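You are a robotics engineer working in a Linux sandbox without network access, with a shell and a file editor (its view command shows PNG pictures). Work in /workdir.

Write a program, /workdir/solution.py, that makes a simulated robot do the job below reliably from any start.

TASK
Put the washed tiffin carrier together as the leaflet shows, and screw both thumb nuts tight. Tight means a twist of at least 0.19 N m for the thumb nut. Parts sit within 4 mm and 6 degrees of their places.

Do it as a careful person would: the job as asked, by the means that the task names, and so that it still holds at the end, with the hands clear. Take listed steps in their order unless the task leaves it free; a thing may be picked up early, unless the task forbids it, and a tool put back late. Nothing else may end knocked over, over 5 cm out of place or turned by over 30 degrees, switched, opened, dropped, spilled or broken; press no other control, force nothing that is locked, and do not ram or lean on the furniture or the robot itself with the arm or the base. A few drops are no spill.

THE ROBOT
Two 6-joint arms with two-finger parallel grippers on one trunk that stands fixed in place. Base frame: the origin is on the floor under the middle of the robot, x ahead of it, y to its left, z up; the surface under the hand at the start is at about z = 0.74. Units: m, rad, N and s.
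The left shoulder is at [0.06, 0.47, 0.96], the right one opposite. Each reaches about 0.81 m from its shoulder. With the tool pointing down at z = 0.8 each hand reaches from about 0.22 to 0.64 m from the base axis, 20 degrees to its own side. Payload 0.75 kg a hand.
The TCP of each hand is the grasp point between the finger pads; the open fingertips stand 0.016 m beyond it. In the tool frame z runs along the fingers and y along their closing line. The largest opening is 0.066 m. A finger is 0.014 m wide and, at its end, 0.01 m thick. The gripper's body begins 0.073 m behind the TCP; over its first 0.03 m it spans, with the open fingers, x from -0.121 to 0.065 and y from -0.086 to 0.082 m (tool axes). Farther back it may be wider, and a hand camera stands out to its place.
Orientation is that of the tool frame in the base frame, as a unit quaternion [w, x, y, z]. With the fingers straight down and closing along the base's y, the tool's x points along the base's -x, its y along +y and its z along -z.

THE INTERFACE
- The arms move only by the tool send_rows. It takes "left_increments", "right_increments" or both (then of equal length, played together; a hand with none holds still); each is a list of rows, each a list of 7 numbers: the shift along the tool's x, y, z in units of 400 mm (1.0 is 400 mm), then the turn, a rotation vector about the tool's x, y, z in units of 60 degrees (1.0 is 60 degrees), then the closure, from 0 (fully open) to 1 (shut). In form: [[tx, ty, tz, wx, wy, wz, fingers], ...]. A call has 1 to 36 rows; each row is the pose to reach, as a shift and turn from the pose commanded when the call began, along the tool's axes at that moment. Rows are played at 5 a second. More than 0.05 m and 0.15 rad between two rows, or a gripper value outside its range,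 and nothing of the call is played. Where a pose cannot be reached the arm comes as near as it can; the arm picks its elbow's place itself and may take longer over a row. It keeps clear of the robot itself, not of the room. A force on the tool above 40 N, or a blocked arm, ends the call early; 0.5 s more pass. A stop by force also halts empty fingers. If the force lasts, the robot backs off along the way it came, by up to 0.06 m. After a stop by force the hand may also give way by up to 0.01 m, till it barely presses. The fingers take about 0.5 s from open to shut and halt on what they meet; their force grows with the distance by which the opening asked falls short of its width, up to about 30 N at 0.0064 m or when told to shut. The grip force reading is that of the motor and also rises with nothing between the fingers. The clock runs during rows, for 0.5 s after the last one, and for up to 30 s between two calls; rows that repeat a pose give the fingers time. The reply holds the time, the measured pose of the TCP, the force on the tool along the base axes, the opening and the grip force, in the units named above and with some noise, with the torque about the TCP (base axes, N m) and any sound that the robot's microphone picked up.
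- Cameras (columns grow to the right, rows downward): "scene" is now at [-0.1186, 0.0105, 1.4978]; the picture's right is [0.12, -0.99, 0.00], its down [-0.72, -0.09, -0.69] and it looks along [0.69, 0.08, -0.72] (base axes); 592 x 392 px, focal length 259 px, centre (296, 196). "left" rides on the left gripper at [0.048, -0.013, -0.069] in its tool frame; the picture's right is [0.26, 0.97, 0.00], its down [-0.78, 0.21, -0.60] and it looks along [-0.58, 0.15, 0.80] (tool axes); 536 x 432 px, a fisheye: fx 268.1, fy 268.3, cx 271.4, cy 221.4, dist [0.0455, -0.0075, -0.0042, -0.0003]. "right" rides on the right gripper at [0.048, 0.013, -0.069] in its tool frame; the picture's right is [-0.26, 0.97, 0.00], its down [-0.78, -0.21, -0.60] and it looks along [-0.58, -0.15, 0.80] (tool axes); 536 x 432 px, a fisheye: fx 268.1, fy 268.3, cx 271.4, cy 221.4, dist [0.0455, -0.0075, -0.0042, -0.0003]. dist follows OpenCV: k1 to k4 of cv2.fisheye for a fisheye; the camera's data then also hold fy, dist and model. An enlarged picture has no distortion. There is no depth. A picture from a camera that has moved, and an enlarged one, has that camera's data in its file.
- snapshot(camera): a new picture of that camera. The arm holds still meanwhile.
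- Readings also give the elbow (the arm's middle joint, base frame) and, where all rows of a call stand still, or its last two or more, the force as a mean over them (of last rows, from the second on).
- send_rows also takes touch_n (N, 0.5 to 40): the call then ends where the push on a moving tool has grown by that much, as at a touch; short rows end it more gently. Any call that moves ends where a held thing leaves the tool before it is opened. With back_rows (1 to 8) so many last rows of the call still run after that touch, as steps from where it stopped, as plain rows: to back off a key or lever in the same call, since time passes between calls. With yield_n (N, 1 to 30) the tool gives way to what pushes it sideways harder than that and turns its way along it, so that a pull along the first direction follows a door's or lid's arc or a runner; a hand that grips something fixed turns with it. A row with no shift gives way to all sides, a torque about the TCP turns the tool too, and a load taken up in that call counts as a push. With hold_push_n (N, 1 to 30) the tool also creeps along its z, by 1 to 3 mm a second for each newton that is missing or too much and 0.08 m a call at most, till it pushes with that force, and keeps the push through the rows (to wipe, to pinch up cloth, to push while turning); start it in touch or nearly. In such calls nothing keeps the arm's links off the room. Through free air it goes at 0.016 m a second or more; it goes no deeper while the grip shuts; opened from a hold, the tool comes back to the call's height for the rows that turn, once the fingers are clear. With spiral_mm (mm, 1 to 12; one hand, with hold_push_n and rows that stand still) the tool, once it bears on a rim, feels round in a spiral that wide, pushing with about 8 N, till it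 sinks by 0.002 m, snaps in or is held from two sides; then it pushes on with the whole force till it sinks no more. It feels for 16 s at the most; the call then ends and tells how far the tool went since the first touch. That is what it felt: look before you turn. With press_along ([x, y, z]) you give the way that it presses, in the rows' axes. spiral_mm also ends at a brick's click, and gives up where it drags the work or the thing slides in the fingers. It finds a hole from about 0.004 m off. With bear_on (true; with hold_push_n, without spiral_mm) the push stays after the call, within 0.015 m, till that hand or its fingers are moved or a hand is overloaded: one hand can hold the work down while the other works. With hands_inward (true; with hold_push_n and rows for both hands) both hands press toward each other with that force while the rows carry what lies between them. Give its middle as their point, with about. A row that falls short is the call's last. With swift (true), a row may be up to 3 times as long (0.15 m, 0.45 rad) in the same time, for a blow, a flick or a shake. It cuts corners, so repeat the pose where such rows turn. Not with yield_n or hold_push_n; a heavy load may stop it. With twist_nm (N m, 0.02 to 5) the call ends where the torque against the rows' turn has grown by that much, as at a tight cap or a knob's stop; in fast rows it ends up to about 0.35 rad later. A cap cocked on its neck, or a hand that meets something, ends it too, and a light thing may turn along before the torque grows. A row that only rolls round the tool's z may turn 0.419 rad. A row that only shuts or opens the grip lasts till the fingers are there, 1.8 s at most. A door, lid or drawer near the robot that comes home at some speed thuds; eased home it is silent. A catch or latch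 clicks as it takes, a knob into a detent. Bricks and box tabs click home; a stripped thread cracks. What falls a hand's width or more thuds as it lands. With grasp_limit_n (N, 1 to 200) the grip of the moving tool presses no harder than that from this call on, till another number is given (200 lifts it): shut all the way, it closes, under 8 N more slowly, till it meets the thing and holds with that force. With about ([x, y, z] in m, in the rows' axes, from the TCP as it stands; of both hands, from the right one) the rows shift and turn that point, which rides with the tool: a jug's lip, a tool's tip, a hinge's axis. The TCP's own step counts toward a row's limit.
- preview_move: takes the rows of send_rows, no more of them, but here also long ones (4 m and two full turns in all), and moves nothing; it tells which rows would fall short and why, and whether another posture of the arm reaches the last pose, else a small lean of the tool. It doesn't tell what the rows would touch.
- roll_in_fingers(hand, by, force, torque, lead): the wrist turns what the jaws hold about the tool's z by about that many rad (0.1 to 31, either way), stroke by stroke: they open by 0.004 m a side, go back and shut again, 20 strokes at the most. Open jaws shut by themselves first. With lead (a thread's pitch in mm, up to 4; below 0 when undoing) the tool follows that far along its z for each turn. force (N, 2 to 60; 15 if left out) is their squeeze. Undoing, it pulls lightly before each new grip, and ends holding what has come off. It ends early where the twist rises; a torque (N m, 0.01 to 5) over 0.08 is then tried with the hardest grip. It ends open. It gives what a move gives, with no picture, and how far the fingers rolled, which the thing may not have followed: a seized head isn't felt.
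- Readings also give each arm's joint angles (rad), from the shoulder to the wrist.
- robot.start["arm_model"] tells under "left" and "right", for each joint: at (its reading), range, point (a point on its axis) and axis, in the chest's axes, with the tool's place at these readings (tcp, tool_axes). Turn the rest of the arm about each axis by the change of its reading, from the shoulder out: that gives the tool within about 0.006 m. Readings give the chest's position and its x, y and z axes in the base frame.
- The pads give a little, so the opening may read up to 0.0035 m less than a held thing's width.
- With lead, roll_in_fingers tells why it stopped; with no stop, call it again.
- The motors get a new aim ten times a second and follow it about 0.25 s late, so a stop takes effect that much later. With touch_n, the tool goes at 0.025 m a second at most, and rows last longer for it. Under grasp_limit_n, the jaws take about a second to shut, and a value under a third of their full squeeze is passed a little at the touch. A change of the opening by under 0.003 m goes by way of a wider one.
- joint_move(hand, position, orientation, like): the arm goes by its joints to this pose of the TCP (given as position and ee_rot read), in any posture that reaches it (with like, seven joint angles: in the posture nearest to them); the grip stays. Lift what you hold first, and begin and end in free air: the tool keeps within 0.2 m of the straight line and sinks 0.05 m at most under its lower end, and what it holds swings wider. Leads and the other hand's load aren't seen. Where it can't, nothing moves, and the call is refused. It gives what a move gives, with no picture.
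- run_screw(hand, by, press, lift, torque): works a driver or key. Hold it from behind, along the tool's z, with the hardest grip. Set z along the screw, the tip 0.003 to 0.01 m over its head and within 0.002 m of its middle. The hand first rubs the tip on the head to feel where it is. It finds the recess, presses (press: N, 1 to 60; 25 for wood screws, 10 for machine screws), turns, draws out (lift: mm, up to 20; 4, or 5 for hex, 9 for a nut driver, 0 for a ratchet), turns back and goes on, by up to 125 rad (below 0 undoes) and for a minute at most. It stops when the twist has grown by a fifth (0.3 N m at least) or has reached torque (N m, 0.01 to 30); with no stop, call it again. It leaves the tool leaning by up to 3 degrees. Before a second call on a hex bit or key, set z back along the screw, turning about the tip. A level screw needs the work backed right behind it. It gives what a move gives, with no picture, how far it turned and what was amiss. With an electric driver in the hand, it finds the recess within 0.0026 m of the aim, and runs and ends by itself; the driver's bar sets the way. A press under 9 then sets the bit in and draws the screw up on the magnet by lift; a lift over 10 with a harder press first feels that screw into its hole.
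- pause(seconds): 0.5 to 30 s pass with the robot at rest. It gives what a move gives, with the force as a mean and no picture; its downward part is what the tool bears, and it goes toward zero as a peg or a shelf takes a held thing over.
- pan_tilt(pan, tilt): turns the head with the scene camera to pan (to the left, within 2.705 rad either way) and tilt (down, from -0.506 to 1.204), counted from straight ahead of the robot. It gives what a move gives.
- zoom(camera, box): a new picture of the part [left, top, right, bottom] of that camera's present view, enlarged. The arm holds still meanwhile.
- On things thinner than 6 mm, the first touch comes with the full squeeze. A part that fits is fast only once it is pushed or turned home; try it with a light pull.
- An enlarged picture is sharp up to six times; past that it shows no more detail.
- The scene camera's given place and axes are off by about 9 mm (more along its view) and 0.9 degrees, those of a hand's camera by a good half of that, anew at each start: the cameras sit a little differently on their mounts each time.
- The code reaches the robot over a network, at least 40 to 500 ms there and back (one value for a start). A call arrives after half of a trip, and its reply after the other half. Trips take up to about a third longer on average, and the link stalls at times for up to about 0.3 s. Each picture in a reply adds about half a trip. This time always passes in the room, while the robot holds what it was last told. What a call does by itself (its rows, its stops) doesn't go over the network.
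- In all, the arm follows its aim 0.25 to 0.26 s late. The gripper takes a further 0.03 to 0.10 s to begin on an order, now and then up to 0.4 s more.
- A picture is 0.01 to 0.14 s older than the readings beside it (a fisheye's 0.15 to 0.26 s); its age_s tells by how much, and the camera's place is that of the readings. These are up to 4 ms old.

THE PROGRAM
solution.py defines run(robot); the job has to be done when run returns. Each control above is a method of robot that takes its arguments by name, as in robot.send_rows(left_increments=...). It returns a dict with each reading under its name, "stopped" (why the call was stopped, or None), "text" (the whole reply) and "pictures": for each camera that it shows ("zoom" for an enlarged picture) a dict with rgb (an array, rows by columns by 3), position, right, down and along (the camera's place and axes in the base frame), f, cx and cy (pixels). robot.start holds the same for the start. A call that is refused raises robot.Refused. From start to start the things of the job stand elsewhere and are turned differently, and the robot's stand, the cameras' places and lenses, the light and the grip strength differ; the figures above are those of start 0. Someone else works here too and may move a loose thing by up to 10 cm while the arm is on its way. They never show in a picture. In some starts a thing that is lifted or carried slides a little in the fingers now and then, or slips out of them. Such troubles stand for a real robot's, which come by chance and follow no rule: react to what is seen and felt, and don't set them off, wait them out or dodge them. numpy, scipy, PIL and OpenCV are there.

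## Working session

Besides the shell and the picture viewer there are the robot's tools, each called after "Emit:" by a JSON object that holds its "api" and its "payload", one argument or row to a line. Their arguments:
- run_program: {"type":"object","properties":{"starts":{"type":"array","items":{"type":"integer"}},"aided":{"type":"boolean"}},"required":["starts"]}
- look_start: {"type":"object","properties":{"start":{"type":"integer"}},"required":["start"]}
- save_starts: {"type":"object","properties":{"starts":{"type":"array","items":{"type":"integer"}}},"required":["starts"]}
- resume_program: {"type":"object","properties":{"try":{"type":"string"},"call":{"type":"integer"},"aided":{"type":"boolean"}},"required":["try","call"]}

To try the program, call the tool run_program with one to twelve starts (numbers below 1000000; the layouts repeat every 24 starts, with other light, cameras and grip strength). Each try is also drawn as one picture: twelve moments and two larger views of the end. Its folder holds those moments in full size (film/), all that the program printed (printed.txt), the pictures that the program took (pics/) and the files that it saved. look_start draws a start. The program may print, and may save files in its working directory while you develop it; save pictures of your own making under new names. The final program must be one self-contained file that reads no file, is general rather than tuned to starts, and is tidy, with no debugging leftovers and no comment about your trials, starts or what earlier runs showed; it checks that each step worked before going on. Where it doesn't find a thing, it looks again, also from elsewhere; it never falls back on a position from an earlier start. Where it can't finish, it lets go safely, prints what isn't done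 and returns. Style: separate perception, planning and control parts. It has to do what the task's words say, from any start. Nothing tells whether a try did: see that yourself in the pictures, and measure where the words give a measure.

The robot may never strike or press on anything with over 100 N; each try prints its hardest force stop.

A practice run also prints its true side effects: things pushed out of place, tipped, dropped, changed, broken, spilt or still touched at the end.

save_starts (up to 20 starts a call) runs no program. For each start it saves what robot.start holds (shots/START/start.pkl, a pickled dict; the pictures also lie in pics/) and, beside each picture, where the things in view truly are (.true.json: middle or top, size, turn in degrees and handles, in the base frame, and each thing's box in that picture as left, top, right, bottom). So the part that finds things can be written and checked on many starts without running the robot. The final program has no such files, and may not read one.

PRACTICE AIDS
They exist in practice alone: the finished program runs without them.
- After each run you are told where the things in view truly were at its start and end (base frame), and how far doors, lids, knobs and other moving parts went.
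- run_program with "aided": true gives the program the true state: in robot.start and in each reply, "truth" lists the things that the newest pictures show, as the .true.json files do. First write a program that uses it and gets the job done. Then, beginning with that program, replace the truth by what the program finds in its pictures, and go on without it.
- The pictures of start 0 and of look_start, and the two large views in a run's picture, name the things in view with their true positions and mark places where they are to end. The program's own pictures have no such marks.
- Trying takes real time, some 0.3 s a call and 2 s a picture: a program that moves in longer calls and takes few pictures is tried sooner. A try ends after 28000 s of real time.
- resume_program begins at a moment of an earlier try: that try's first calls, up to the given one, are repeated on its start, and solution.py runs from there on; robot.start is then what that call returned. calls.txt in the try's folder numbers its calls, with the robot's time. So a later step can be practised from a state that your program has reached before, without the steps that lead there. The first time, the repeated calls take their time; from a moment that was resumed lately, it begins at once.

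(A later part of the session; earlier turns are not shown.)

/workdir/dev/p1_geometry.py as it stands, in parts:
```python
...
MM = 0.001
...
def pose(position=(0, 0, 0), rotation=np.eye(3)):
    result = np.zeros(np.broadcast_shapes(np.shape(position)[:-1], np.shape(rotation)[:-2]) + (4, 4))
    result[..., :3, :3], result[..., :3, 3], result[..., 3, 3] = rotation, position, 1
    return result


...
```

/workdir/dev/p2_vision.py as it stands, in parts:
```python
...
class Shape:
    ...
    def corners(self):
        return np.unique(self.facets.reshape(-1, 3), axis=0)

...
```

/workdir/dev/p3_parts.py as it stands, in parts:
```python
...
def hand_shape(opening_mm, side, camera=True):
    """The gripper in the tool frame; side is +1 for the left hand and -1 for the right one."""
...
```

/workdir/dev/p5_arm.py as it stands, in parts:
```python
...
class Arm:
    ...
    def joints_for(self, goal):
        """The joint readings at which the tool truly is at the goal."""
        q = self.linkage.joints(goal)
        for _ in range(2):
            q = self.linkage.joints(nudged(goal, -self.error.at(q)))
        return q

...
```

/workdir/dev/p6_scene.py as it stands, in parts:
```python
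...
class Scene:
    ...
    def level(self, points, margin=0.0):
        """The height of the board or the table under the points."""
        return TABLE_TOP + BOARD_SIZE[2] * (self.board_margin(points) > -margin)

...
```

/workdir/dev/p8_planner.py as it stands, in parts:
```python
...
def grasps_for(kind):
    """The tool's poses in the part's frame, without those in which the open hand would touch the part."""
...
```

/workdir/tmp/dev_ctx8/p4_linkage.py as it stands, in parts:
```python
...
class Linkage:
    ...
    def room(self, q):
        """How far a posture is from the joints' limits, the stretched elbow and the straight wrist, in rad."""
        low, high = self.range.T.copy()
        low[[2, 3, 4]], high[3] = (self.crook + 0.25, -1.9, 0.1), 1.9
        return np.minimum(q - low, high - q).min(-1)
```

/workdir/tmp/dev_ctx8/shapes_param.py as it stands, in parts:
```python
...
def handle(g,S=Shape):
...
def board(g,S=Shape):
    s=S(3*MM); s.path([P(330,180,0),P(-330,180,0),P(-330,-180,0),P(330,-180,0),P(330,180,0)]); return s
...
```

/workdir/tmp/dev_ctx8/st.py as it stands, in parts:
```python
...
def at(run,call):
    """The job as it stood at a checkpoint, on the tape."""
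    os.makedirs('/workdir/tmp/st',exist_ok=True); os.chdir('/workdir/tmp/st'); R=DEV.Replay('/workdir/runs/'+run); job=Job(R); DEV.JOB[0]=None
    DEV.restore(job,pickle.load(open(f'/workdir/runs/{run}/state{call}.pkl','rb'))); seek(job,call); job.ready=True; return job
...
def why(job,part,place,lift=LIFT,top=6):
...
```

```bash
cd /workdir; cat dev/p6_scene.py
```

```text
from p3_parts import *  #DEV
from contextlib import contextmanager
from itertools import permutations

# ======================================================================================
# Perception 3: what lies where. The scene camera, set level by the board, gives the frame
# in which everything is placed.
# ======================================================================================

STRAY = 0.11        # how far from the board, or from where it was put, a part is first sought


class Part(Node):
    """One part of the carrier; its pose is None until it has been found."""

    def __init__(self, kind):
        super().__init__(None, kind.shape)
        self.kind, self.name, self.colour = kind, kind.name, None
        self.seat, self.seated = None, False        # its place in the frame's axes, and whether it is there
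        self.origin = None                          # where on the table it was last picked up
        self.held_out = []                          # whether a nut stood up to the full twist, each time it was turned

    def lose(self):
        """Forgets where the part is."""
        self.pose, self.seated, self.held_out = None, False, []

    def belief(self, shift, turn):
        """As spread; a round part keeps its turn about its own axis, which no picture shows."""
        spin = np.r_[0, 0, 0, self.pose[:3, 2]] * self.kind.round / (0.1 * DEG)
        return spread(shift, turn) + np.outer(spin, spin)


class Scene:
    def __init__(self):
        self.trunk = Node(pose(), trunk_shape())
        self.board, self.leaflet = Node(None, board_shape()), Node(None, leaflet_shape())
        self.frame, self.lid, self.handle = Part(FRAME), Part(LID), Part(HANDLE)
        self.tins, self.nuts = [Part(TIN) for _ in range(3)], [Part(NUT) for _ in range(2)]
        self.parts = [*self.tins, self.lid, self.frame, self.handle, *self.nuts]
        self.side_margin = STRAY        # how far beside the board parts are sought

    def solids(self, *left_out):
        return [node for node in (self.trunk, self.leaflet, *self.parts) if node.pose is not None and node not in left_out]

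    def board_margin(self, points):
        """How far inside the board's rim the points lie."""
        return (BOARD_SIZE[:2] / 2 - np.abs(apply(inverse(self.board.pose), points)[..., :2])).min(-1)

    def table_margin(self, points):
        """How far inside that part of the table the points lie which is sure to be there, going by the board."""
        return (BOARD_SIZE[:2] / 2 + (0, 0.2) - np.abs(apply(inverse(self.board.pose), points)[..., :2])).min(-1)

    def over_table(self, point):
        """Whether the point lies behind the table's front edge, which runs just before the board's."""
        return apply(inverse(self.board.pose), point)[0] > -BOARD_SIZE[0] / 2 - 0.028

    def level(self, points, margin=0.0):
        """The height of the board or the table under the points."""
        return TABLE_TOP + BOARD_SIZE[2] * (self.board_margin(points) > -margin)

    def headroom(self, points):
        """How far the points stay above the board and the table."""
        return (points[..., 2] - self.level(points, 2 * MM)).min(-1)

    def set_order(self, tins):
        """Gives each part its seat, with the tins in this order from the bottom up."""
        self.tins = tins
        for layer, part in enumerate([*tins, self.lid]):
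            part.seat = pose(EZ * (BASE_TOP + layer * TIN_PITCH))
        self.handle.seat = shifted(self.lid.seat, EZ * 10 * MM)

    def sequence(self):
        return [*self.tins, self.lid, self.handle, *self.nuts]

    @contextmanager
    def foreseen(self, station, part):
        """For a while sets the scene as it will be at the part's turn, with the frame at the station."""
        present, sequence = {other: other.pose for other in self.parts}, self.sequence()
        self.frame.pose = station
        for earlier in sequence[:sequence.index(part)]:
            if earlier.kind is not NUT:
                earlier.pose = station @ earlier.seat
        try:
            yield
        finally:
            for other, place in present.items():
                other.pose = place

    def work_area(self):
        reach = BOARD_SIZE[:2] / 2 + (STRAY, self.side_margin)
        return np.maximum(self.board.pose[:2, 3] - reach, (TRUNK_FRONT, -1)), self.board.pose[:2, 3] + reach

    def follow_frame(self):
        """Puts the seated parts where the frame now stands."""
        for part in self.parts:
            if part.seated:
                part.pose = self.frame.pose @ part.seat

    def on_lid(self, part):
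        """Whether the part is a nut that lies on top of the stack, off the rods."""
        if part.kind is not NUT or not self.lid.seated or not self.over_frame(part.pose):
            return False
        x, y, _ = apply(inverse(self.frame.pose), part.pose[:3, 3])
        return np.hypot(abs(x) - ROD_X, y) > 6 * MM

    def propped(self, part):
        """Whether the part may be propped on the board's rim or on the handle's foot."""
        margins = self.board_margin(apply(part.pose, part.shape.skin))
        on_rim = margins.min() < 4 * MM and margins.max() > -4 * MM and self.board_margin(part.pose[:3, 3]) < 0.015
        return on_rim or self.on_lid(part)

    def resting_belief(self, part, shift=0.02):
        rise, tilt = (5 * MM, 0.5 * BOARD_SIZE[2] / part.shape.radius) if self.propped(part) else (1 * MM, 0)
        return part.belief((shift, shift, rise), np.array([1, 1, 20]) * DEG + tilt)

    def off_seat(self, part):
        """How far the part is from its seat, in the frame's axes, apart from turns that leave it the same."""
        off = inverse(self.frame.pose @ part.seat) @ part.pose
        return off[:3, 3], max(tilt_of(off), 0 if part.kind.round else abs(wrap(yaw_of(off), np.pi)))

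    def over_frame(self, place):
        if self.frame.pose is None:
            return False
        x, y, z = apply(inverse(self.frame.pose), place[:3, 3])
        return np.hypot(x, y) < ROD_X + 0.01 and z > BASE_TOP / 2

    def sits_right(self, part):
        shift, turn = self.off_seat(part)
        return norm(shift) < 3.5 * MM and turn < (12 if part.kind is NUT else 4) * DEG

    def has_room(self, part):
        """Whether the part, as placed, would lie on the table and run through nothing else."""
        middle = apply(part.pose, part.shape.skin.mean(0))
        within = lambda other: (isinstance(other, Part) and other.kind in (TIN, LID, NUT) and
                                norm((other.pose[:3, 3] - middle)[:2]) < 0.6 * other.shape.radius)
        return self.over_table(middle) and not any(clearance(part, other) < -3 * MM or within(other) for other in self.solids(part))


def seat_play(part):
    """How firmly a seated part keeps its place in the frame."""
    return spread(mm(0.4, 0.4, 2) if part.kind is NUT else 1.2 * MM, np.array([1.5, 1.5, 1]) * DEG)


def clearance(a, b):
    """The gap between two things, or some lower bound of it if they are far apart."""
    far = norm(a.pose[:3, 3] - b.pose[:3, 3]) - a.shape.radius - b.shape.radius
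    return far if far > 0.03 else a.shape.distance(apply(inverse(a.pose) @ b.pose, b.shape.skin))


SLACK = 2       # pixels by which an edge may be off in a coarse search


def spots_between(low, high, step):
    counts = np.ceil((np.array(high) - low) / step).astype(int)
    x, y = (low[k] + (np.arange(counts[k]) + 0.5) / counts[k] * (high[k] - low[k]) for k in (0, 1))
    return grid(x, y, 0, 0, 0, 0)[:, :3]


def sweep(view, shape, stances, spots, cell, slack):
    """Slides the shape's outline round each spot in each stance; returns (score, stance, spot), the best first."""
    found, middle = [], shape.skin.mean(0)
    for spot in spots:
        if not view.busy(spot, 0.55 * cell + shape.radius, slack):
            continue
        offsets = grid(*[span(0.55 * cell, slack / view.scale(spot))] * 2, 0, 0, 0, 0)[:, :3]
        centre = spot + EZ * middle[2]
        shifts = view.project(centre + offsets) - view.project(centre)
        for stance in stances:
            thing = Node(shifted(stance, spot), shape)
            outline = Outline(view, thing, (), gap=view.scale(spot) * min(shape.radius / 8, 0.02), margin=-60)
            if len(outline) > 12:
                scores = outline.slid(shifts, slack)
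                found.append((scores.max(), stance, spot + offsets[scores.argmax()]))
    return sorted(found, key=lambda entry: -entry[0])


def support(views, thing, screens):
    """The share of the thing's outlines that the pictures bear out, and how much of them there is to see."""
    outlines = [Outline(view, thing, screens) for view in views]
    seen = sum(len(outline) for outline in outlines)
    return sum(outline.support() * len(outline) for outline in outlines) / max(seen, 1), seen


def clear_support(views, thing, screens):
    """The share of the outlines that is borne out, counted the less the more of the thing is hidden."""
    fit, seen = support(views, thing, screens)
    return fit * min(1.0, seen / (0.6 * support(views, thing, ())[1] + 1))


def lug_support(views, tin, screens):
    """As support, for a tin's lugs alone."""
    return support(views, Node(tin.pose, LUGS), [tin, *screens])


def lugs_agree(views, tin, screens):
    fit, seen = lug_support(views, tin, screens)
    return fit > 0.55 or seen < 40


def turn_to_lugs(views, tin, screens):
    """Turns a tin about its axis to where the pictures show its lugs, trying anew at each turn what is hidden."""
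    found = []
    for tin.pose in tin.pose @ about_z(np.arange(0, 180, 15) * DEG):
        lugs = Node(tin.pose, LUGS)
        best_step(views, [lugs], lugs, grid(span(2 * MM, 2 * MM), span(2 * MM, 2 * MM), 0, 0, 0, span(8 * DEG, DEG)), 2, [tin, *screens])
        tin.pose = lugs.pose
        fit, seen = lug_support(views, tin, screens)
        found.append(((fit - 0.4) * np.sqrt(seen), tin.pose))
    print('   lugs', [round(f, 1) for f, _ in found])  #DEV
    tin.pose = max(found, key=lambda entry: entry[0])[1]


def in_sight(view, thing, screens):
    """Whether most of what the thing would show lies in the picture and is not hidden."""
    return len(Outline(view, thing, screens)) > 0.7 * len(Outline(view, thing, (), margin=-1000))


def best_fit(views, thing, starts, belief, screens, reaches=(8, 4, 2)):
    """Fits the thing from each of the starts, with the belief that belief(thing) gives; it stays where it fits best."""
    fits = []
    for start in starts:
        thing.pose = start
        adjust(views, [thing], {thing: belief(thing)}, screens, reaches)
        fits.append((support(views, thing, screens)[0], thing.pose))
    thing.pose = max(fits, key=lambda entry: entry[0])[1]


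def swings(frame, tool):
    """The poses in which the frame may hang when it has spun about the rod that the tool holds, and tipped in the fingers."""
    held = apply(inverse(frame.pose), tool[:3, 3])
    on_rod = pose((np.sign(held[0]) * ROD_X, 0, held[2]))
    spun = frame.pose @ on_rod @ about_z(span(120 * DEG, 2.5 * DEG)) @ inverse(on_rod)
    return (tool @ pose(rotation=rot(np.outer(span(30 * DEG, 2 * DEG), EY)))[:, None] @ inverse(tool) @ spun).reshape(-1, 4, 4)


def refit(views, part, belief, screens, others=None):
    """Searches round the pose of a part that may have slid or turned, and among other poses; moves it only if that fits better."""
    starts = [part.pose]
    likeliest_step(views, [part], part, np.linalg.inv(belief), screens)
    starts.append(part.pose)
    if part.kind is TIN:
        part.pose = starts[0]
        best_step(views, [part], part, np.outer(span(8 * DEG, 0.5 * DEG), np.r_[0, 0, 0, part.pose[:3, 2]]), 3, screens)
        starts[0] = part.pose
    if others is not None:
        part.pose = starts[0]
        best_step(views, [part], part, difference(others, part.pose), 6, screens)
        likeliest_step(views, [part], part, np.linalg.inv(belief), screens)
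        starts.append(part.pose)
    best_fit(views, part, starts, lambda _: belief, screens, (6, 2))


def darkness(view, thing):
    """By what share the picture is darker on a small thing than round it."""
    pixels = view.project(apply(thing.pose, thing.shape.skin))
    on_it, round_it = (np.median(view.colours(pixels.mean(0) + scale * (pixels - pixels.mean(0))).sum(1)) for scale in (0.8, 2.2))
    return 1 - on_it / (round_it + 1)


def nut_attitudes(scene, view, nut):
    """The poses in which a nut may lie and still show in the same place."""
    middle = EZ * 10 * MM
    stances, pixel = NUT.stances(45 * DEG), view.project(apply(nut.pose, middle))
    level, lowest = (scene.lid.pose[2, 3] + LID_TOP,) * 2 if scene.on_lid(nut) else (scene.level(nut.pose[:3, 3]), TABLE_TOP)
    heights = stances[:, 2] @ np.r_[middle, 1] + level
    if scene.propped(nut):
        leans = grid((20 * DEG, 65 * DEG), 0, np.arange(8) * 45 * DEG, 0, 0, 0)[:, :3]
        stances = np.r_[stances, pose(rotation=rot(leans * EZ) @ rot(leans * EX))]
        heights = np.r_[heights, np.full(len(leans), lowest + 18 * MM)]
    return [pose(view.on_level(pixel, height) - stance[:3, :3] @ middle, stance[:3, :3]) for stance, height in zip(stances, heights)]


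def plain_attitude(scene, view, nut):
    """A nut's pose, stood flat on one of its ends if it nearly is, and otherwise spun so that its x axis is level."""
    axis = nut.pose[:3, 2]
    if abs(axis[2]) < np.cos(11 * DEG):
        return pose(nut.pose[:3, 3], axes_from(cross(axis, unit(cross(EZ, axis))), axis))
    rest = NUT.rests[0 if axis[2] > 0 else -1][0]
    if scene.on_lid(nut):
        return pose(nut.pose[:3, 3], rest[:3, :3])
    middle, pixel = apply(rest, EZ * NUT_MIDDLE), view.project(apply(nut.pose, EZ * NUT_MIDDLE))
    standing_on = lambda height: view.on_level(pixel, height + middle[2]) - middle
    return shifted(rest, standing_on(scene.level(standing_on(TABLE_TOP + BOARD_SIZE[2]), 7 * MM)))


def settle(scene, views, part, screens):
    """Fits a part that is known within a centimetre or so; returns how well it fits."""
    scale = min(view.scale(part.pose[:3, 3]) for view in views)
    if part.kind in (TIN, FRAME):
        adjust(views, [part], {part: spread((0.01, 0.01, 1e-4), 1e-3)}, screens, reaches=(8 * MM * scale, 3 * MM * scale))
    if part.kind is TIN:
        turn_to_lugs(views, part, screens)
    if part.kind is FRAME:
        best_step(views, [part], part, grid(span(2 * MM, 2 * MM), span(2 * MM, 2 * MM), 0, 0, 0, span(90 * DEG, DEG)), 2, screens)
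    turns = span(9 * DEG, 1.5 * DEG) if part.kind is HANDLE else 0
    best_step(views, [part], part, grid(span(9 * MM, 1.5 * MM), span(9 * MM, 1.5 * MM), 0, 0, 0, turns), 2, screens)
    starts = [part.pose] + (nut_attitudes(scene, views[0], part) if part.kind is NUT and scale > 1500 else [])
    best_fit(views, part, starts, scene.resting_belief, screens, (max(5, 2.5 * MM * scale), 3, 2))
    fit = clear_support(views, part, screens)
    if part.kind is NUT:
        fit = min(fit, Outline(views[0], part, screens).weakest_support() + 0.1)      # two long edges make no nut
        part.pose = plain_attitude(scene, views[0], part)
    return fit


def likely_places(scene, view, kind, area, screens, count):
    """Up to count poses, the best first, in which the picture may show a part of this kind."""
    cell = min(0.1, 0.25 * (view.eye[2] - TABLE_TOP))
    spots = spots_between(*area, cell)
    spots[:, 2] = scene.level(spots)
    stances = kind.stances(12 * DEG if kind is HANDLE else 45 * DEG if kind is NUT else np.pi)
    found, tried, fits = sweep(view, kind.mark, stances, spots, cell, SLACK), [], []
    for score, stance, spot in found:
        if score < max(0.3, 0.5 * found[0][0]) or len(fits) == count:
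            break
        if any(norm(spot - other) < 0.02 and (kind is NUT or abs(tilt - tilt_of(stance)) < 0.1) for other, tilt in tried):
            continue
        tried.append((spot, tilt_of(stance)))
        part = Part(kind)
        part.pose = shifted(stance, view.on_level(view.project(spot), scene.level(spot)))
        if scene.has_room(part):
            fits.append((settle(scene, [view], part, screens), part.pose))
    print('   likely', kind.name, [(round(f, 2), round(tilt_of(p) / DEG)) for f, p in fits])  #DEV
    return [place for fit, place in sorted(fits, key=lambda entry: -entry[0]) if fit > 0.4]


def rough_board(view):
    """The board's pose, from where the colour that prevails in front of the robot is densest."""
    step, top = 0.01, TABLE_TOP + BOARD_SIZE[2]
    points = np.stack([*np.mgrid[0.05:0.95:step, -0.7:0.7:step], np.full((90, 140), top)], -1)
    tints = chroma(view.colours(view.project(points)))
    central = tints[(np.abs(points[..., :2] - (0.45, -0.04)) < (0.1, 0.2)).all(-1)]
    alike = np.abs(tints - np.median(central.real) - 1j * np.median(central.imag)) < 0.1
    density = cv2.blur(alike.astype(np.float32), tuple(int(n) for n in BOARD_SIZE[1::-1] / step))
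    return pose(points[density > 0.99 * density.max()].mean(0))


def place_trunk(view, trunk):
    """Fits the robot's trunk to the nearest long edge that runs across the picture."""
    steps = grid(span(0.04, MM), 0, 0, 0, 0, span(2 * DEG, 0.25 * DEG))
    scores = Outline(view, trunk, ()).scores(inverse(view.camera.pose) @ nudged(pose(), steps), 0)
    if scores.max() > 0.35:
        trunk.pose = nudged(pose(), steps[np.argmax(np.minimum(scores, 0.35) - steps[:, 0])])
        adjust([view], [trunk], {trunk: spread((0.01, 1e-4, 1e-4), (1e-4, 1e-4, 0.03))}, reaches=(3, 2))


def wall_colour(view, tin, screens):
    """The colour of the tin's outside."""
    facing = np.arctan2(*(view.eye - tin.pose[:3, 3])[1::-1])
    points = np.array([tin.pose[:3, 3] + 61 * MM * heading(facing + turn) + EZ * height
                       for turn in span(1.1, 0.05) for height in mm(12, 30, 35, 40)])
    return np.median(view.colours(view.project(points[~hidden_by(screens, view.eye, points)])), axis=0)


def chroma(colours):
    """Colours as complex numbers: the angle is the hue and the length the saturation."""
    return colours @ np.exp(2j * np.pi / 3 * np.arange(3)) / (colours.max(-1) + 5)


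def hue_gap(part, other):
    return 0.0 if part.colour is None else abs(np.angle(chroma(part.colour) / chroma(other.colour)))


def stacking_order(view, leaflet, tins):
    """The tins from the bottom up, by which colour is drawn right above which on the leaflet."""
    low_left, low_right, _, high_left = apply(leaflet.pose, LEAFLET_FACE)
    up, across = np.mgrid[0.02:0.98:300j, 0.02:0.98:420j][..., None]
    colours = view.colours(view.project(low_left + up * (high_left - low_left) + across * (low_right - low_left)))
    white_balance = 200 / np.median(colours, axis=(0, 1))
    drawn, real = chroma(colours * white_balance), chroma(np.array([tin.colour for tin in tins]) * white_balance)
    misses = np.abs(np.angle(drawn[..., None] / real))
    vivid = (np.abs(drawn) > 0.17) & (misses.min(-1) < 35 * DEG)
    patches = [cv2.erode((vivid & (misses.argmin(-1) == k)).astype(np.uint8), np.ones((2, 5))) for k in range(len(tins))]
    above = lambda low, high: sum(int((patches[low][:-rise] & patches[high][rise:]).sum()) for rise in range(2, 10))
    votes = {order: min(above(*pair) for pair in zip(order, order[1:])) for order in permutations(range(len(tins)))}
    best, second = sorted(votes, key=votes.get, reverse=True)[:2]
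    print('votes', votes[best], votes[second])  #DEV
    return [tins[k] for k in best] if votes[best] > 2 * votes[second] + 20 else None
```

```bash
cd /workdir; grep -n -i "handle\|TROUBLE\|=====" runs/041_start189/log.txt | head -40 | cut -c1-200; echo; sed -n 339,400p runs/041_start173/log.txt | grep -v picture | cut -c1-200 | head -60; ls runs/041_start189 runs/041_start173
```

```text
44:  15.5 #22    likely handle [(0.84, 0), (0.8, 90), (0.7, 95), (0.69, 92)]
45:  15.5 #23   handle sweep 0.00 fit 0.83 [ 0.578 -0.008  0.751] 0
67:  86.2 #41 ===== frame
78:  86.2 #41 ===== aside nut
103: 137.2 #59    plan handle [(1, 65, 0, 1)] [1.24, 0.6] 7
104: 137.2 #59    plan handle [(1, 176, 0, 2)] [1.3, 1.03] 18
105: 137.2 #59    plan handle [(1, 90, 0, 1)] [0.81, 0.71] 10
106: 137.2 #59    plan handle [(1, 85, 0, 1)] [0.66, 0.31] 5
107: 137.2 #59    plan handle [(1, 61, 0, 1)] [0.93, 0.2] 6
108: 137.2 #59    plan handle [(1, 37, 0, 1)] [0.64, 0.73] 6
109: 137.2 #59    plan handle [(1, 9, 0, 1)] [0.71, 0.74] 6
110: 137.2 #59    plan handle [(0, 18, 0, 1)] [0.11, 0.2] 5
111: 137.2 #59    plan handle [(0, 19, 0, 1)] [0.1, 0.12] 3
112: 137.2 #59    plan handle [(0, 19, 0, 1)] [0.11, 0.12] 3
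113: 137.2 #59    plan handle [(0, 42, 0, 1)] [0.14, 0.14] 3
114: 137.2 #59    plan handle [(0, 19, 0, 1)] [0.14, 0.12] 3
115: 137.2 #59    plan handle [(0, 31, 0, 2)] [0.2, 0.2] 4
116: 137.2 #59    plan handle [(1, 57, 0, 1)] [0.3, 0.16] 3
117: 137.2 #59    plan handle [(1, 56, 0, 1)] [0.22, 0.16] 3
118: 137.2 #59    plan handle [(1, 57, 0, 1)] [0.26, 0.16] 3
119: 137.2 #59    plan handle [(1, 32, 0, 1)] [0.23, 0.14] 3
120: 137.2 #59    plan handle [(1, 32, 0, 1)] [0.32, 0.14] 3
121: 137.2 #59    plan handle [(1, 8, 0, 1)] [0.32, 0.35] 3
122: 137.2 #59    plan handle [(0, 75, 0, 3)] [5.55, 0.67] 33
123: 137.2 #59    plan handle [(1, 93, 0, 16), (0, 1, 16, 2)] [1.78, 1.21, 0.3, 0.3] 122
149: 178.3 #76    plan handle [(1, 65, 0, 1)] [1.38, 0.46] 6
150: 178.3 #76    plan handle [(1, 7, 0, 2)] [1.11, 0.27] 9
151: 178.3 #76    plan handle [(1, 58, 0, 1)] [0.55, 1.02] 12
152: 178.3 #76    plan handle [(1, 57, 0, 1)] [0.6, 0.15] 4
153: 178.3 #76    plan handle [(1, 61, 0, 1)] [0.54, 0.2] 3
154: 178.3 #76    plan handle [(1, 33, 0, 1)] [0.88, 0.13] 5
155: 178.3 #76    plan handle [(1, 9, 0, 1)] [0.55, 0.65] 5
156: 178.3 #76    plan handle [(0, 56, 0, 2)] [0.2, 0.15] 4
157: 178.3 #76    plan handle [(0, 19, 0, 1)] [0.1, 0.16] 3
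158: 178.3 #76    plan handle [(0, 19, 0, 1)] [0.11, 0.16] 3
159: 178.3 #76    plan handle [(0, 43, 0, 1)] [0.14, 0.15] 3
160: 178.3 #76    plan handle [(0, 19, 0, 1)] [0.14, 0.16] 3
161: 178.3 #76    plan handle [(0, 19, 0, 1)] [0.24, 0.16] 3
162: 178.3 #76    plan handle [(1, 16, 0, 2)] [0.1, 0.13] 5
163: 178.3 #76    plan handle [(1, 16, 0, 2)] [0.13, 0.13] 4

 464.7 #220 ===== handle
 464.7 #220 checkpoint 220 05:05:20 cpu 150 rss 213564 225872 2258868
 464.7 #220 TROUBLE no hand can bring the handle to its place
 464.7 #223 stack at [0.355 0.012 0.753] 0.79
 464.7 #223    likely handle [(0.58, 90), (0.58, 97), (0.7, 90), (0.68, 90)]
 464.7 #224   handle sweep 0.00 fit 0.16 [ 0.704 -0.164  0.753] 90
 464.7 #225   handle sweep 0.00 fit 0.12 [0.719 0.245 0.753] 89
 464.7 #226   handle sweep 0.00 fit 0.59 [0.271 0.082 0.728] 99
 464.7 #226    likely nut [(0.83, 45), (0.8, 0), (0.62, 45), (0.65, 90), (0.28, 90)]
 464.7 #227   nut sweep 0.00 fit 0.85 [0.41  0.331 0.74 ] 0
 464.7 #228   nut sweep 0.00 fit 0.81 [ 0.238 -0.113  0.74 ] 0
 464.7 #228 ===== handle
 464.7 #228 checkpoint 228 05:06:09 cpu 161 rss 213588 225872 2224768
 464.7 #228 TROUBLE no hand can bring the handle to its place
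 464.7 #231 stack at [0.355 0.012 0.753] 0.80
 464.7 #231    likely handle [(0.59, 90), (0.58, 97), (0.71, 90), (0.84, 90)]
 464.7 #232   handle sweep 0.00 fit 0.13 [0.721 0.245 0.753] 90
 464.7 #233   handle sweep 0.00 fit 0.15 [ 0.7   -0.173  0.753] 90
 464.7 #234   handle sweep 0.00 fit 0.50 [ 0.452 -0.068  0.763] 90
 464.7 #235   handle sweep 0.00 fit 0.59 [0.271 0.072 0.728] 99
 464.7 #235    likely nut [(0.83, 45), (0.8, 0), (0.63, 45), (0.66, 90), (0.39, 90)]
 464.7 #236   nut sweep 0.00 fit 0.84 [0.41  0.331 0.74 ] 0
 464.7 #237   nut sweep 0.00 fit 0.81 [ 0.238 -0.113  0.74 ] 0
 464.7 #237 ===== handle
 464.7 #237 checkpoint 237 05:06:57 cpu 171 rss 213604 225872 2189608
 464.7 #237 TROUBLE no hand can bring the handle to its place
 464.7 #240 stack at [0.355 0.012 0.753] 0.79
 464.7 #240    likely handle [(0.59, 90), (0.59, 97), (0.74, 90), (0.85, 90)]
 464.7 #241   handle sweep 0.00 fit 0.11 [0.723 0.239 0.753] 90
 464.7 #242   handle sweep 0.00 fit 0.15 [ 0.704 -0.164  0.753] 90
 464.7 #243   handle sweep 0.00 fit 0.59 [0.272 0.081 0.728] 99
 464.7 #243    likely nut [(0.83, 45), (0.81, 0), (0.64, 45), (0.63, 90), (0.27, 90)]
 464.7 #244   nut sweep 0.00 fit 0.85 [0.41  0.331 0.74 ] 0
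 464.7 #245   nut sweep 0.00 fit 0.81 [ 0.238 -0.113  0.74 ] 0
 464.7 #245 ===== handle
 464.7 #245 checkpoint 245 05:07:42 cpu 181 rss 213620 225872 2343560
 464.7 #245 TROUBLE no hand can bring the handle to its place
runs/041_start173:
calls.txt
film
film.png
log.txt
ov
pics
printed.txt
solution.py
state102.pkl
state134.pkl
state167.pkl
state199.pkl
state220.pkl
state228.pkl
state237.pkl
state245.pkl
state36.pkl
state71.pkl
states.pkl
tape.pkl

runs/041_start189:
calls.txt
film
film.png
log.txt
ov
pics
printed.txt
solution.py
state125.pkl
state173.pkl
state205.pkl
state237.pkl
state245.pkl
state251.pkl
state257.pkl
state41.pkl
state76.pkl
state94.pkl
states.pkl
tape.pkl
```

```bash
cd /workdir; sed -n 60,260p runs/041_start189/log.txt | grep -v "picture\|plan handle\|plan nut" | cut -c1-200 | head -70; cat runs/041_start189/printed.txt | tail -20
```

```text
  62.3 #34 obs right surprise    1.7   -1.5    0.4 |  0.02  -0.06   0.12 fit 0.80 of 1520 []
  76.3 #37 obs left surprise    0.8    0.7   -1.5 |  0.15  -0.00   0.09 fit 0.84 of 259 [0.83]
  76.3 #39 nut 0.77 [0.258 0.015 0.74 ] [0. 0. 1.]
  76.3 #39    truth thumb nut [0.262, 0.014, 0.749] 59.0 0 [0.74, 0.757]
  86.2 #41 votes 997 1
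  86.2 #41 ===== frame
  86.2 #41 checkpoint 41 04:46:05 cpu 24 rss 204288 204288 2321280
  86.2 #41    station [0.384 0.004] [-0.048  0.012  0.     0.     0.     0.   ] 0.93
  86.2 #41 ===== aside nut
  86.2 #41 checkpoint 41 04:46:40 cpu 35 rss 204292 204292 2306960
 108.0 #44 obs left surprise   -1.7   -1.0   -0.2 | -0.07   0.03  -0.09 fit 0.81 of 909 [0.81]
 108.0 #46 nut 0.77 [0.259 0.017 0.74 ] [0. 0. 1.]
 108.0 #46    truth thumb nut [0.262, 0.014, 0.749] 59.0 0 [0.74, 0.757]
 114.4 #47 at grasp   -1.5    0.9   -0.8 |  0.25   0.12  -0.42
 115.7 #48 gripped 0.0251 32.5   -0.8    0.1   -0.8 |  0.03  -0.12  -0.08
 118.3 #51 obs left surprise   -0.9   -0.8   -0.8 | -0.04  -0.15   0.00 fit 0.82 of 536 [0.74]
 118.3 #51 in hand 0.0251    0.1    0.1   -0.6 | -0.28   2.56  -0.07
 118.3 #51    truth thumb nut [0.262, 0.013, 0.788] 63.0 3 [0.779, 0.797]
 127.8 #54 obs left surprise   -0.2   -0.1    1.1 |  0.00   0.20   0.38 fit 0.80 of 99 [0.78]
 137.2 #59 obs left surprise    0.1   -0.3    1.0 |  0.07  -0.05   0.03 fit 0.73 of 166 [0.85]
 137.2 #59 put down 0.85    0.5    0.8   -0.4 | -0.29   0.31  -0.02
 137.2 #59    truth thumb nut [0.494, 0.387, 0.748] 62.0 0 [0.74, 0.757]
 137.2 #59    plan frame [(1, 26, 0, 1)] [0.04, 0.34] 20
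 137.2 #59    plan frame [(1, 26, 0, 1)] [0.04, 0.34] 20
 153.6 #63 obs right surprise    0.8    2.0   -1.8 | -0.21   0.73  -0.05 fit 0.82 of 1221 [0.84]
 157.8 #64 at grasp    0.0   -0.7   -1.1 | -0.06   0.07  -0.21
 159.2 #65 gripped 0.0052 33.3   -0.1   -0.5   -1.0 | -0.07  -0.04  -0.10
 161.8 #68 obs right surprise   -0.5    0.5    0.2 | -0.04  -0.01  -0.07 fit 0.81 of 993 [0.84]
 161.8 #68 in hand 0.0052   -0.1    0.3   -2.2 | -0.20  -0.14  -0.10
 161.8 #68    truth carrier frame [0.434, -0.012, 0.877] -90.0 0 [0.786, 0.969]
 161.8 #68    plan frame [(1, 0, 0, 1)] [0.0, 0.32] 2
 167.7 #71 obs right surprise   -0.3    0.5   -0.0 |  0.02   0.06  -0.08 fit 0.81 of 752 [0.84]
 178.3 #76 obs right surprise    0.4    0.3   -0.8 | -0.05   0.04   0.10 fit 0.82 of 1059 [0.85]
 178.3 #76 put down 0.85    0.7   -5.2    1.3 | -0.01  -0.06   2.91
 178.3 #76    truth carrier frame [0.388, -0.003, 0.841] -87.0 0 [0.75, 0.931]
 178.3 #76 ===== aside handle
 178.3 #76 checkpoint 76 04:49:21 cpu 63 rss 135324 204260 2450164
 191.3 #79 obs right surprise    1.7    0.5    0.2 |  0.13  -0.03  -0.04 fit 0.81 of 826 [0.81]
 195.4 #80 at grasp   -0.4   -0.4   -0.2 | -0.25  -0.13   0.01
 196.8 #81 gripped 0.0149 32.8   -0.3    0.5    0.5 |  0.32   0.12  -0.20
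 199.1 #82 TROUBLE the right arm was stopped: stopped in row 8 (right hand): the held thing left the tool; the commanded pose is now the measured one
 207.0 #86    lugs [np.float64(2.6), np.float64(2.0), np.float64(2.0), np.float64(2.0), np.float64(2.0), np.float64(-0.1), np.float64(0.3), np.float64(0.3), np.float64(0.1), np.float64(2.3), np.float6
 207.0 #86    lugs [np.float64(1.9), np.float64(2.1), np.float64(1.6), np.float64(0.2), np.float64(-0.4), np.float64(-1.2), np.float64(-0.1), np.float64(3.2), np.float64(3.2), np.float64(2.3), np.floa
 207.0 #86    lugs [np.float64(2.1), np.float64(2.1), np.float64(2.2), np.float64(1.9), np.float64(3.6), np.float64(1.7), np.float64(0.3), np.float64(-0.2), np.float64(-0.4), np.float64(-0.4), np.floa
 207.0 #86    lugs [np.float64(2.8), np.float64(2.5), np.float64(0.2), np.float64(0.5), np.float64(-0.3), np.float64(-0.5), np.float64(-0.7), np.float64(-1.3), np.float64(-0.0), np.float64(-0.1), np.f
 207.0 #86    lugs [np.float64(0.7), np.float64(0.5), np.float64(1.5), np.float64(1.4), np.float64(1.7), np.float64(0.5), np.float64(0.3), np.float64(-0.3), np.float64(-0.6), np.float64(-1.4), np.floa
 207.0 #86    likely tin [(0.83, 0), (0.82, 0), (0.81, 0), (0.46, 1), (0.74, 0)]
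 207.0 #87    lugs [np.float64(4.3), np.float64(1.8), np.float64(0.8), np.float64(0.4), np.float64(2.0), np.float64(0.1), np.float64(-0.7), np.float64(-0.7), np.float64(-1.3), np.float64(-0.9), np.flo
 207.0 #87   tin sweep 0.00 fit 0.82 [0.594 0.173 0.751] 0
 207.0 #88    lugs [np.float64(3.8), np.float64(1.8), np.float64(1.2), np.float64(0.5), np.float64(0.8), np.float64(1.3), np.float64(1.2), np.float64(-1.6), np.float64(-1.7), np.float64(-2.0), np.floa
 207.0 #88   tin sweep 0.00 fit 0.80 [ 0.542 -0.277  0.751] 0
 207.0 #89    lugs [np.float64(4.5), np.float64(0.3), np.float64(-1.6), np.float64(-2.0), np.float64(-2.6), np.float64(-2.2), np.float64(-1.7), np.float64(0.7), np.float64(1.7), np.float64(0.9), np.fl
 207.0 #89   tin sweep 0.00 fit 0.79 [0.363 0.293 0.751] 0
 207.0 #89    likely lid [(0.86, 1), (0.55, 3)]
 207.0 #90   lid sweep 0.00 fit 0.86 [ 0.325 -0.258  0.75 ] 0
 207.0 #90    likely frame [(0.84, 0)]
 207.0 #91   frame sweep 0.00 fit 0.84 [ 0.384 -0.001  0.751] 0
 207.0 #91    likely handle [(0.84, 90), (0.79, 1), (0.74, 92), (0.64, 91)]
 207.0 #92   handle sweep 0.00 fit 0.82 [ 0.58  -0.008  0.763] 91
 207.0 #92    likely nut [(0.83, 45), (0.79, 0), (0.68, 45), (0.31, 45), (0.43, 45)]
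 207.0 #93   nut sweep 0.00 fit 0.85 [0.491 0.391 0.74 ] 0
 207.0 #94   nut sweep 0.00 fit 0.80 [ 0.251 -0.086  0.74 ] 0
 207.0 #94 ===== frame
 207.0 #94 checkpoint 94 04:50:50 cpu 77 rss 118840 204260 2476196
 207.0 #94    station [ 0.384 -0.001] [0. 0. 0. 0. 0. 0.] 0.1
 207.0 #94 ===== tin
 207.0 #94 checkpoint 94 04:50:55 cpu 82 rss 122008 204260 2486288
 207.0 #94    plan tin [(1, 105, 0, 2)] [0.03, 0.08] 6
 234.9 #97 obs right surprise    2.2   -1.3   -0.5 |  0.13  -0.16   0.07 fit 0.76 of 1377 [0.72]
 239.4 #98 at grasp   -0.7    0.1   -0.1 |  0.25   0.09  -0.13
Trouble: the right arm was stopped: stopped in row 8 (right hand): the held thing left the tool; the commanded pose is now the measured one
Trouble: no hand can bring the handle to its place
Trouble: no hand can bring the handle to its place
Trouble: no hand can bring the handle to its place
Trouble: no hand can bring the handle to its place
Not done: a handle is not in its place
Not done: a nut is not in its place
Not done: a nut is not in its place
Not done: a nut is not tight
Not done: a nut is not tight
```

View /workdir/runs/041_start189/film.png

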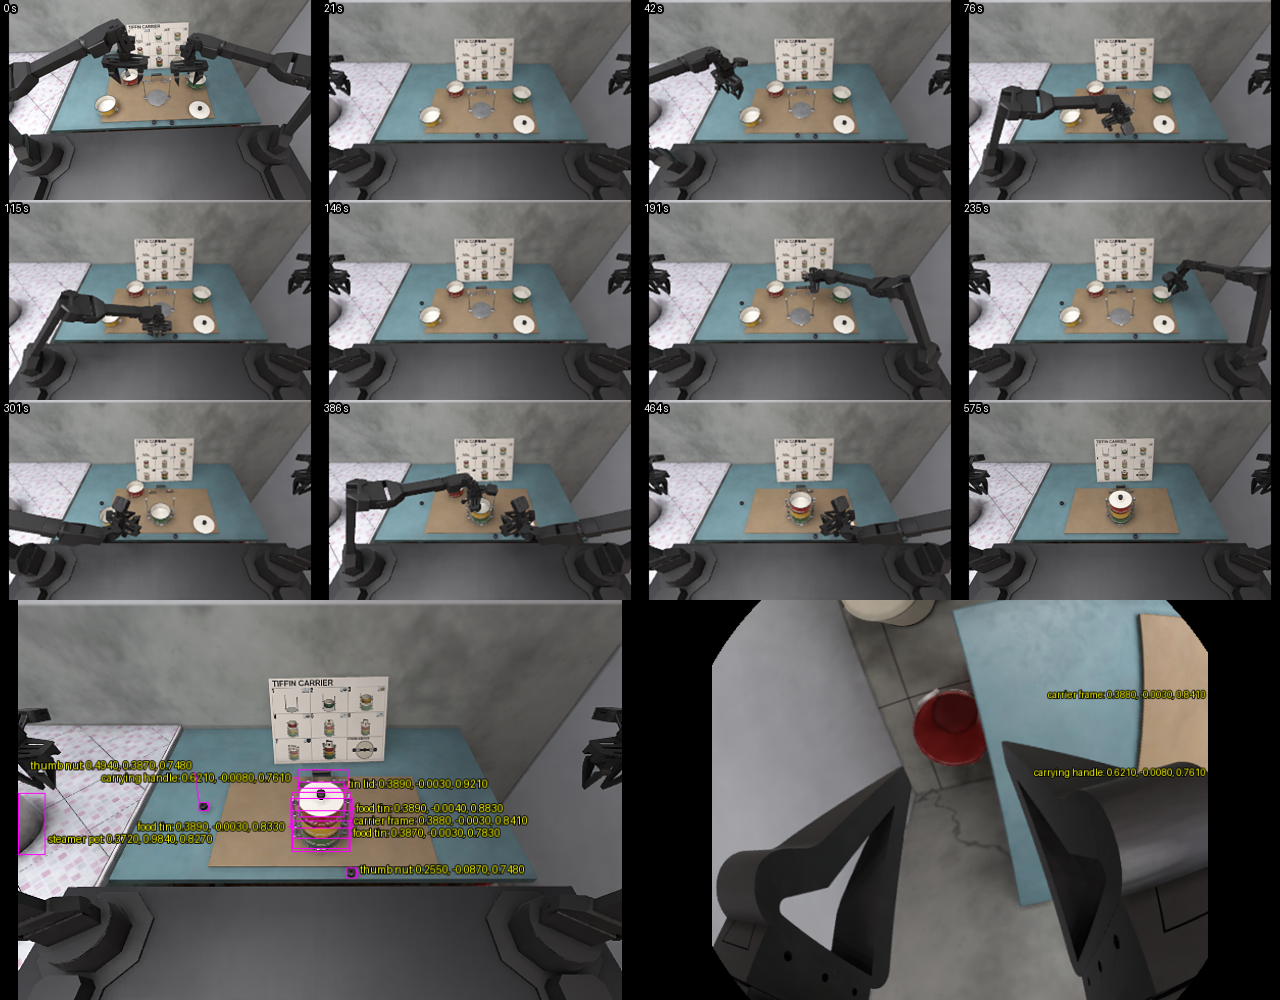

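```bash
cd /workdir/dev; cat p4_linkage.py; cat > t_h1.py <<'E'
from st import *
job=at('041_start189',94); S=job.scene
print(S.handle.pose.round(3), S.board.pose[:3,3], S.leaflet.pose[:3,3])
why(job,S.handle,S.handle.pose)
job=at('041_start189',237); S=job.scene
why(job,S.handle,S.handle.pose)
g=grasps_for(HANDLE); T=S.handle.pose@g.poses
for arm in job.arms:
    r=arm.linkage.room(arm.joints_for(T)); lowest=(T[...,2,:3]@hand_shape(40,0).corners.T).min(-1)+T[...,2,3]
    ok=lowest>S.level(T[...,:3,3],-0.02)+0.8*MM
    print(arm.name,[(int(k),round(float(r[k]),2),T[k,:3,2].round(2).tolist(),bool(ok[k])) for k in np.argsort(-r)[:12]])
    print('  ok:',[(int(k),round(float(r[k]),2),T[k,:3,2].round(2).tolist()) for k in np.argsort(-r) if ok[k]][:8])
E
time python t_h1.py 2>&1 | cut -c1-900
```

```text
from p1_geometry import *  #DEV

# ======================================================================================
# The arm's kinematics, for any number of postures at once.
# ======================================================================================

JOINTS = [0, 1, 3, 4, 5, 6]       # the readings list one more joint, which is fixed


def turns(axis, angles):
    """Rotations about the x, y or z axis (0, 1 or 2)."""
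    result, i, j = np.zeros(np.shape(angles) + (3, 3)), NEXT[axis], LAST[axis]
    result[..., axis, axis] = 1
    result[..., i, i] = result[..., j, j] = np.cos(angles)
    result[..., j, i] = np.sin(angles)
    result[..., i, j] = -result[..., j, i]
    return result


class Linkage:
    """Waist, shoulder, elbow and a spherical wrist. Angles about upright axes count counter-clockwise."""

    def __init__(self, model, chest):
        points, at = np.array(model["point"])[JOINTS], np.array(model["at"])[JOINTS]
        self.sense = np.ones(6)
        self.sense[[0, 3, 5]] = np.sign(model["axis"][0][2])
        self.range = np.sort(np.array(model["range"])[JOINTS] * self.sense[:, None], 1)
        self.shoulder = points[1] + chest
        upper = points[2] - points[1]
        self.upper, self.fore, self.hand = norm(upper), norm(points[4] - points[2]), norm(model["tcp"] - points[4])
        self.crook = np.arctan2(upper @ heading(at[0] * self.sense[0]), upper[2]) - at[1]

    def chain(self, q):
        """Elbow, wrist, tool pose and the six joint axes."""
        q = np.asarray(q, float)
        waist = turns(2, q[..., 0])
        fore = waist @ turns(1, q[..., 1] + q[..., 2])
        rolled = fore @ turns(2, q[..., 3])
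        hand = rolled @ turns(1, q[..., 4]) @ turns(2, q[..., 5])
        elbow = self.shoulder + self.upper * (waist @ turns(1, q[..., 1] + self.crook))[..., 2]
        wrist = elbow + self.fore * fore[..., 2]
        axes = np.stack([waist[..., 2], waist[..., 1], waist[..., 1], fore[..., 2], rolled[..., 1], hand[..., 2]], -2)
        return elbow, wrist, pose(wrist + self.hand * hand[..., 2], hand), axes

    def tool(self, q):
        return self.chain(q)[2]

    def _motions(self, q, points):
        """How each of the points moves per radian of each joint: [..., point, joint, axis]."""
        elbow, wrist, _, axes = self.chain(q)
        shoulder = np.broadcast_to(self.shoulder, elbow.shape)
        pivots = np.stack([shoulder, shoulder, elbow, wrist, wrist, wrist], -2)
        return cross(axes[..., None, :, :], points[..., None, :] - pivots[..., None, :, :]), axes

    def jacobian(self, q):
        """The nudge of the tool per radian of each joint, one column a joint."""
        motions, axes = self._motions(q, self.tool(q)[..., None, :3, 3])
        return np.swapaxes(np.concatenate([motions[..., 0, :, :], axes], -1), -1, -2)

    def weight(self, q, load=0.0):
        """The torque in each joint that holds up the arm and a load (kg) at the tool."""
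        elbow, wrist, tool, _ = self.chain(q)
        centres = np.stack([0.3 * self.shoulder + 0.7 * elbow, 0.45 * elbow + 0.55 * wrist,
                            tool[..., :3, :] @ (-0.02, 0, -0.115, 1), tool[..., :3, 3]], -2)
        masses = np.array([0.8, 0.75, 0.7, load])[:, None] * (np.arange(6) < np.array([2, 3, 6, 6])[:, None])
        return 9.81 * (self._motions(q, centres)[0][..., 2] * masses).sum(-2)

    def joints(self, tool):
        """The elbow-up posture that reaches the pose, or comes nearest to it."""
        wrist = tool[..., :3, 3] - self.hand * tool[..., :3, 2] - self.shoulder
        distance = np.linalg.norm(wrist, axis=-1)
        bend = np.arccos(((distance ** 2 - self.upper ** 2 - self.fore ** 2) / (2 * self.upper * self.fore)).clip(-1, 1))
        lean = np.arccos(wrist[..., 2] / distance) - np.arctan2(self.fore * np.sin(bend), self.upper + self.fore * np.cos(bend))
        waist = np.arctan2(wrist[..., 1], wrist[..., 0])
        rest = np.swapaxes(turns(2, waist) @ turns(1, lean + bend), -1, -2) @ tool[..., :3, :3]
        return np.stack([waist, lean - self.crook, bend + self.crook, np.arctan2(rest[..., 1, 2], rest[..., 0, 2]),
                         np.arccos(rest[..., 2, 2].clip(-1, 1)), np.arctan2(rest[..., 2, 1], -rest[..., 2, 0])], -1)

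    def room(self, q):
        """How far a posture is from the joints' limits, the stretched elbow and the straight wrist, in rad."""
        low, high = self.range.T.copy()
        low[[2, 3, 4]], high[3] = (self.crook + 0.25, -1.9, 0.1), 1.9
        return np.minimum(q - low, high - q).min(-1)
[[-0.056  0.014  0.998  0.58 ]
 [ 0.998  0.002  0.056 -0.008]
 [-0.001  1.    -0.014  0.763]
 [ 0.     0.     0.     1.   ]] [ 0.451 -0.008  0.75 ] [ 0.806 -0.032  0.741]
handle [ 0.58  -0.008  0.763] axis [ 1.    0.06 -0.01] reachable [0 0]
  left clear 0 []
  right clear 0 []
handle [ 0.58  -0.008  0.763] axis [ 1.    0.06 -0.01] reachable [0 0]
  left clear 0 []
  right clear 0 []
left [(186, 0.02, [0.03, -0.71, -0.71], True), (187, 0.02, [0.03, -0.71, -0.71], False), (12, -0.25, [-0.72, -0.04, -0.7], False), (13, -0.25, [-0.72, -0.04, -0.7], False), (54, -0.25, [-0.63, -0.44, -0.64], False), (55, -0.25, [-0.63, -0.44, -0.64], False), (27, -0.25, [-0.69, -0.25, -0.68], False), (26, -0.25, [-0.69, -0.25, -0.68], False), (104, -0.25, [-0.27, -0.02, -0.96], True), (96, -0.25, [-0.61, 0.55, -0.56], False), (98, -0.25, [0.49, 0.03, -0.87], True), (99, -0.25, [0.24, 0.01, -0.97], True)]
  ok: [(186, 0.02, [0.03, -0.71, -0.71]), (104, -0.25, [-0.27, -0.02, -0.96]), (98, -0.25, [0.49, 0.03, -0.87]), (99, -0.25, [0.24, 0.01, -0.97]), (100, -0.25, [0.24, 0.01, -0.97]), (123, -0.25, [-0.01, -0.0, -1.0]), (122, -0.25, [0.24, 0.01, -0.97]), (121, -0.25, [0.24, 0.01, -0.97])]
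right [(164, -0.04, [0.7, 0.04, -0.72], True), (217, -0.05, [-0.05, 0.7, -0.71], False), (218, -0.07, [-0.05, 0.7, -0.71], True), (12, -0.25, [-0.72, -0.04, -0.7], False), (54, -0.25, [-0.63, -0.44, -0.64], False), (13, -0.25, [-0.72, -0.04, -0.7], False), (27, -0.25, [-0.69, -0.25, -0.68], False), (26, -0.25, [-0.69, -0.25, -0.68], False), (108, -0.25, [-0.72, -0.04, -0.7], True), (99, -0.25, [0.24, 0.01, -0.97], True), (101, -0.25, [-0.01, -0.0, -1.0], True), (98, -0.25, [0.49, 0.03, -0.87], True)]
  ok: [(164, -0.04, [0.7, 0.04, -0.72]), (218, -0.07, [-0.05, 0.7, -0.71]), (108, -0.25, [-0.72, -0.04, -0.7]), (99, -0.25, [0.24, 0.01, -0.97]), (101, -0.25, [-0.01, -0.0, -1.0]), (98, -0.25, [0.49, 0.03, -0.87]), (124, -0.25, [-0.01, -0.0, -1.0]), (121, -0.25, [0.24, 0.01, -0.97])]
real	0m0.790s
user	0m0.497s
sys	0m0.112s
```

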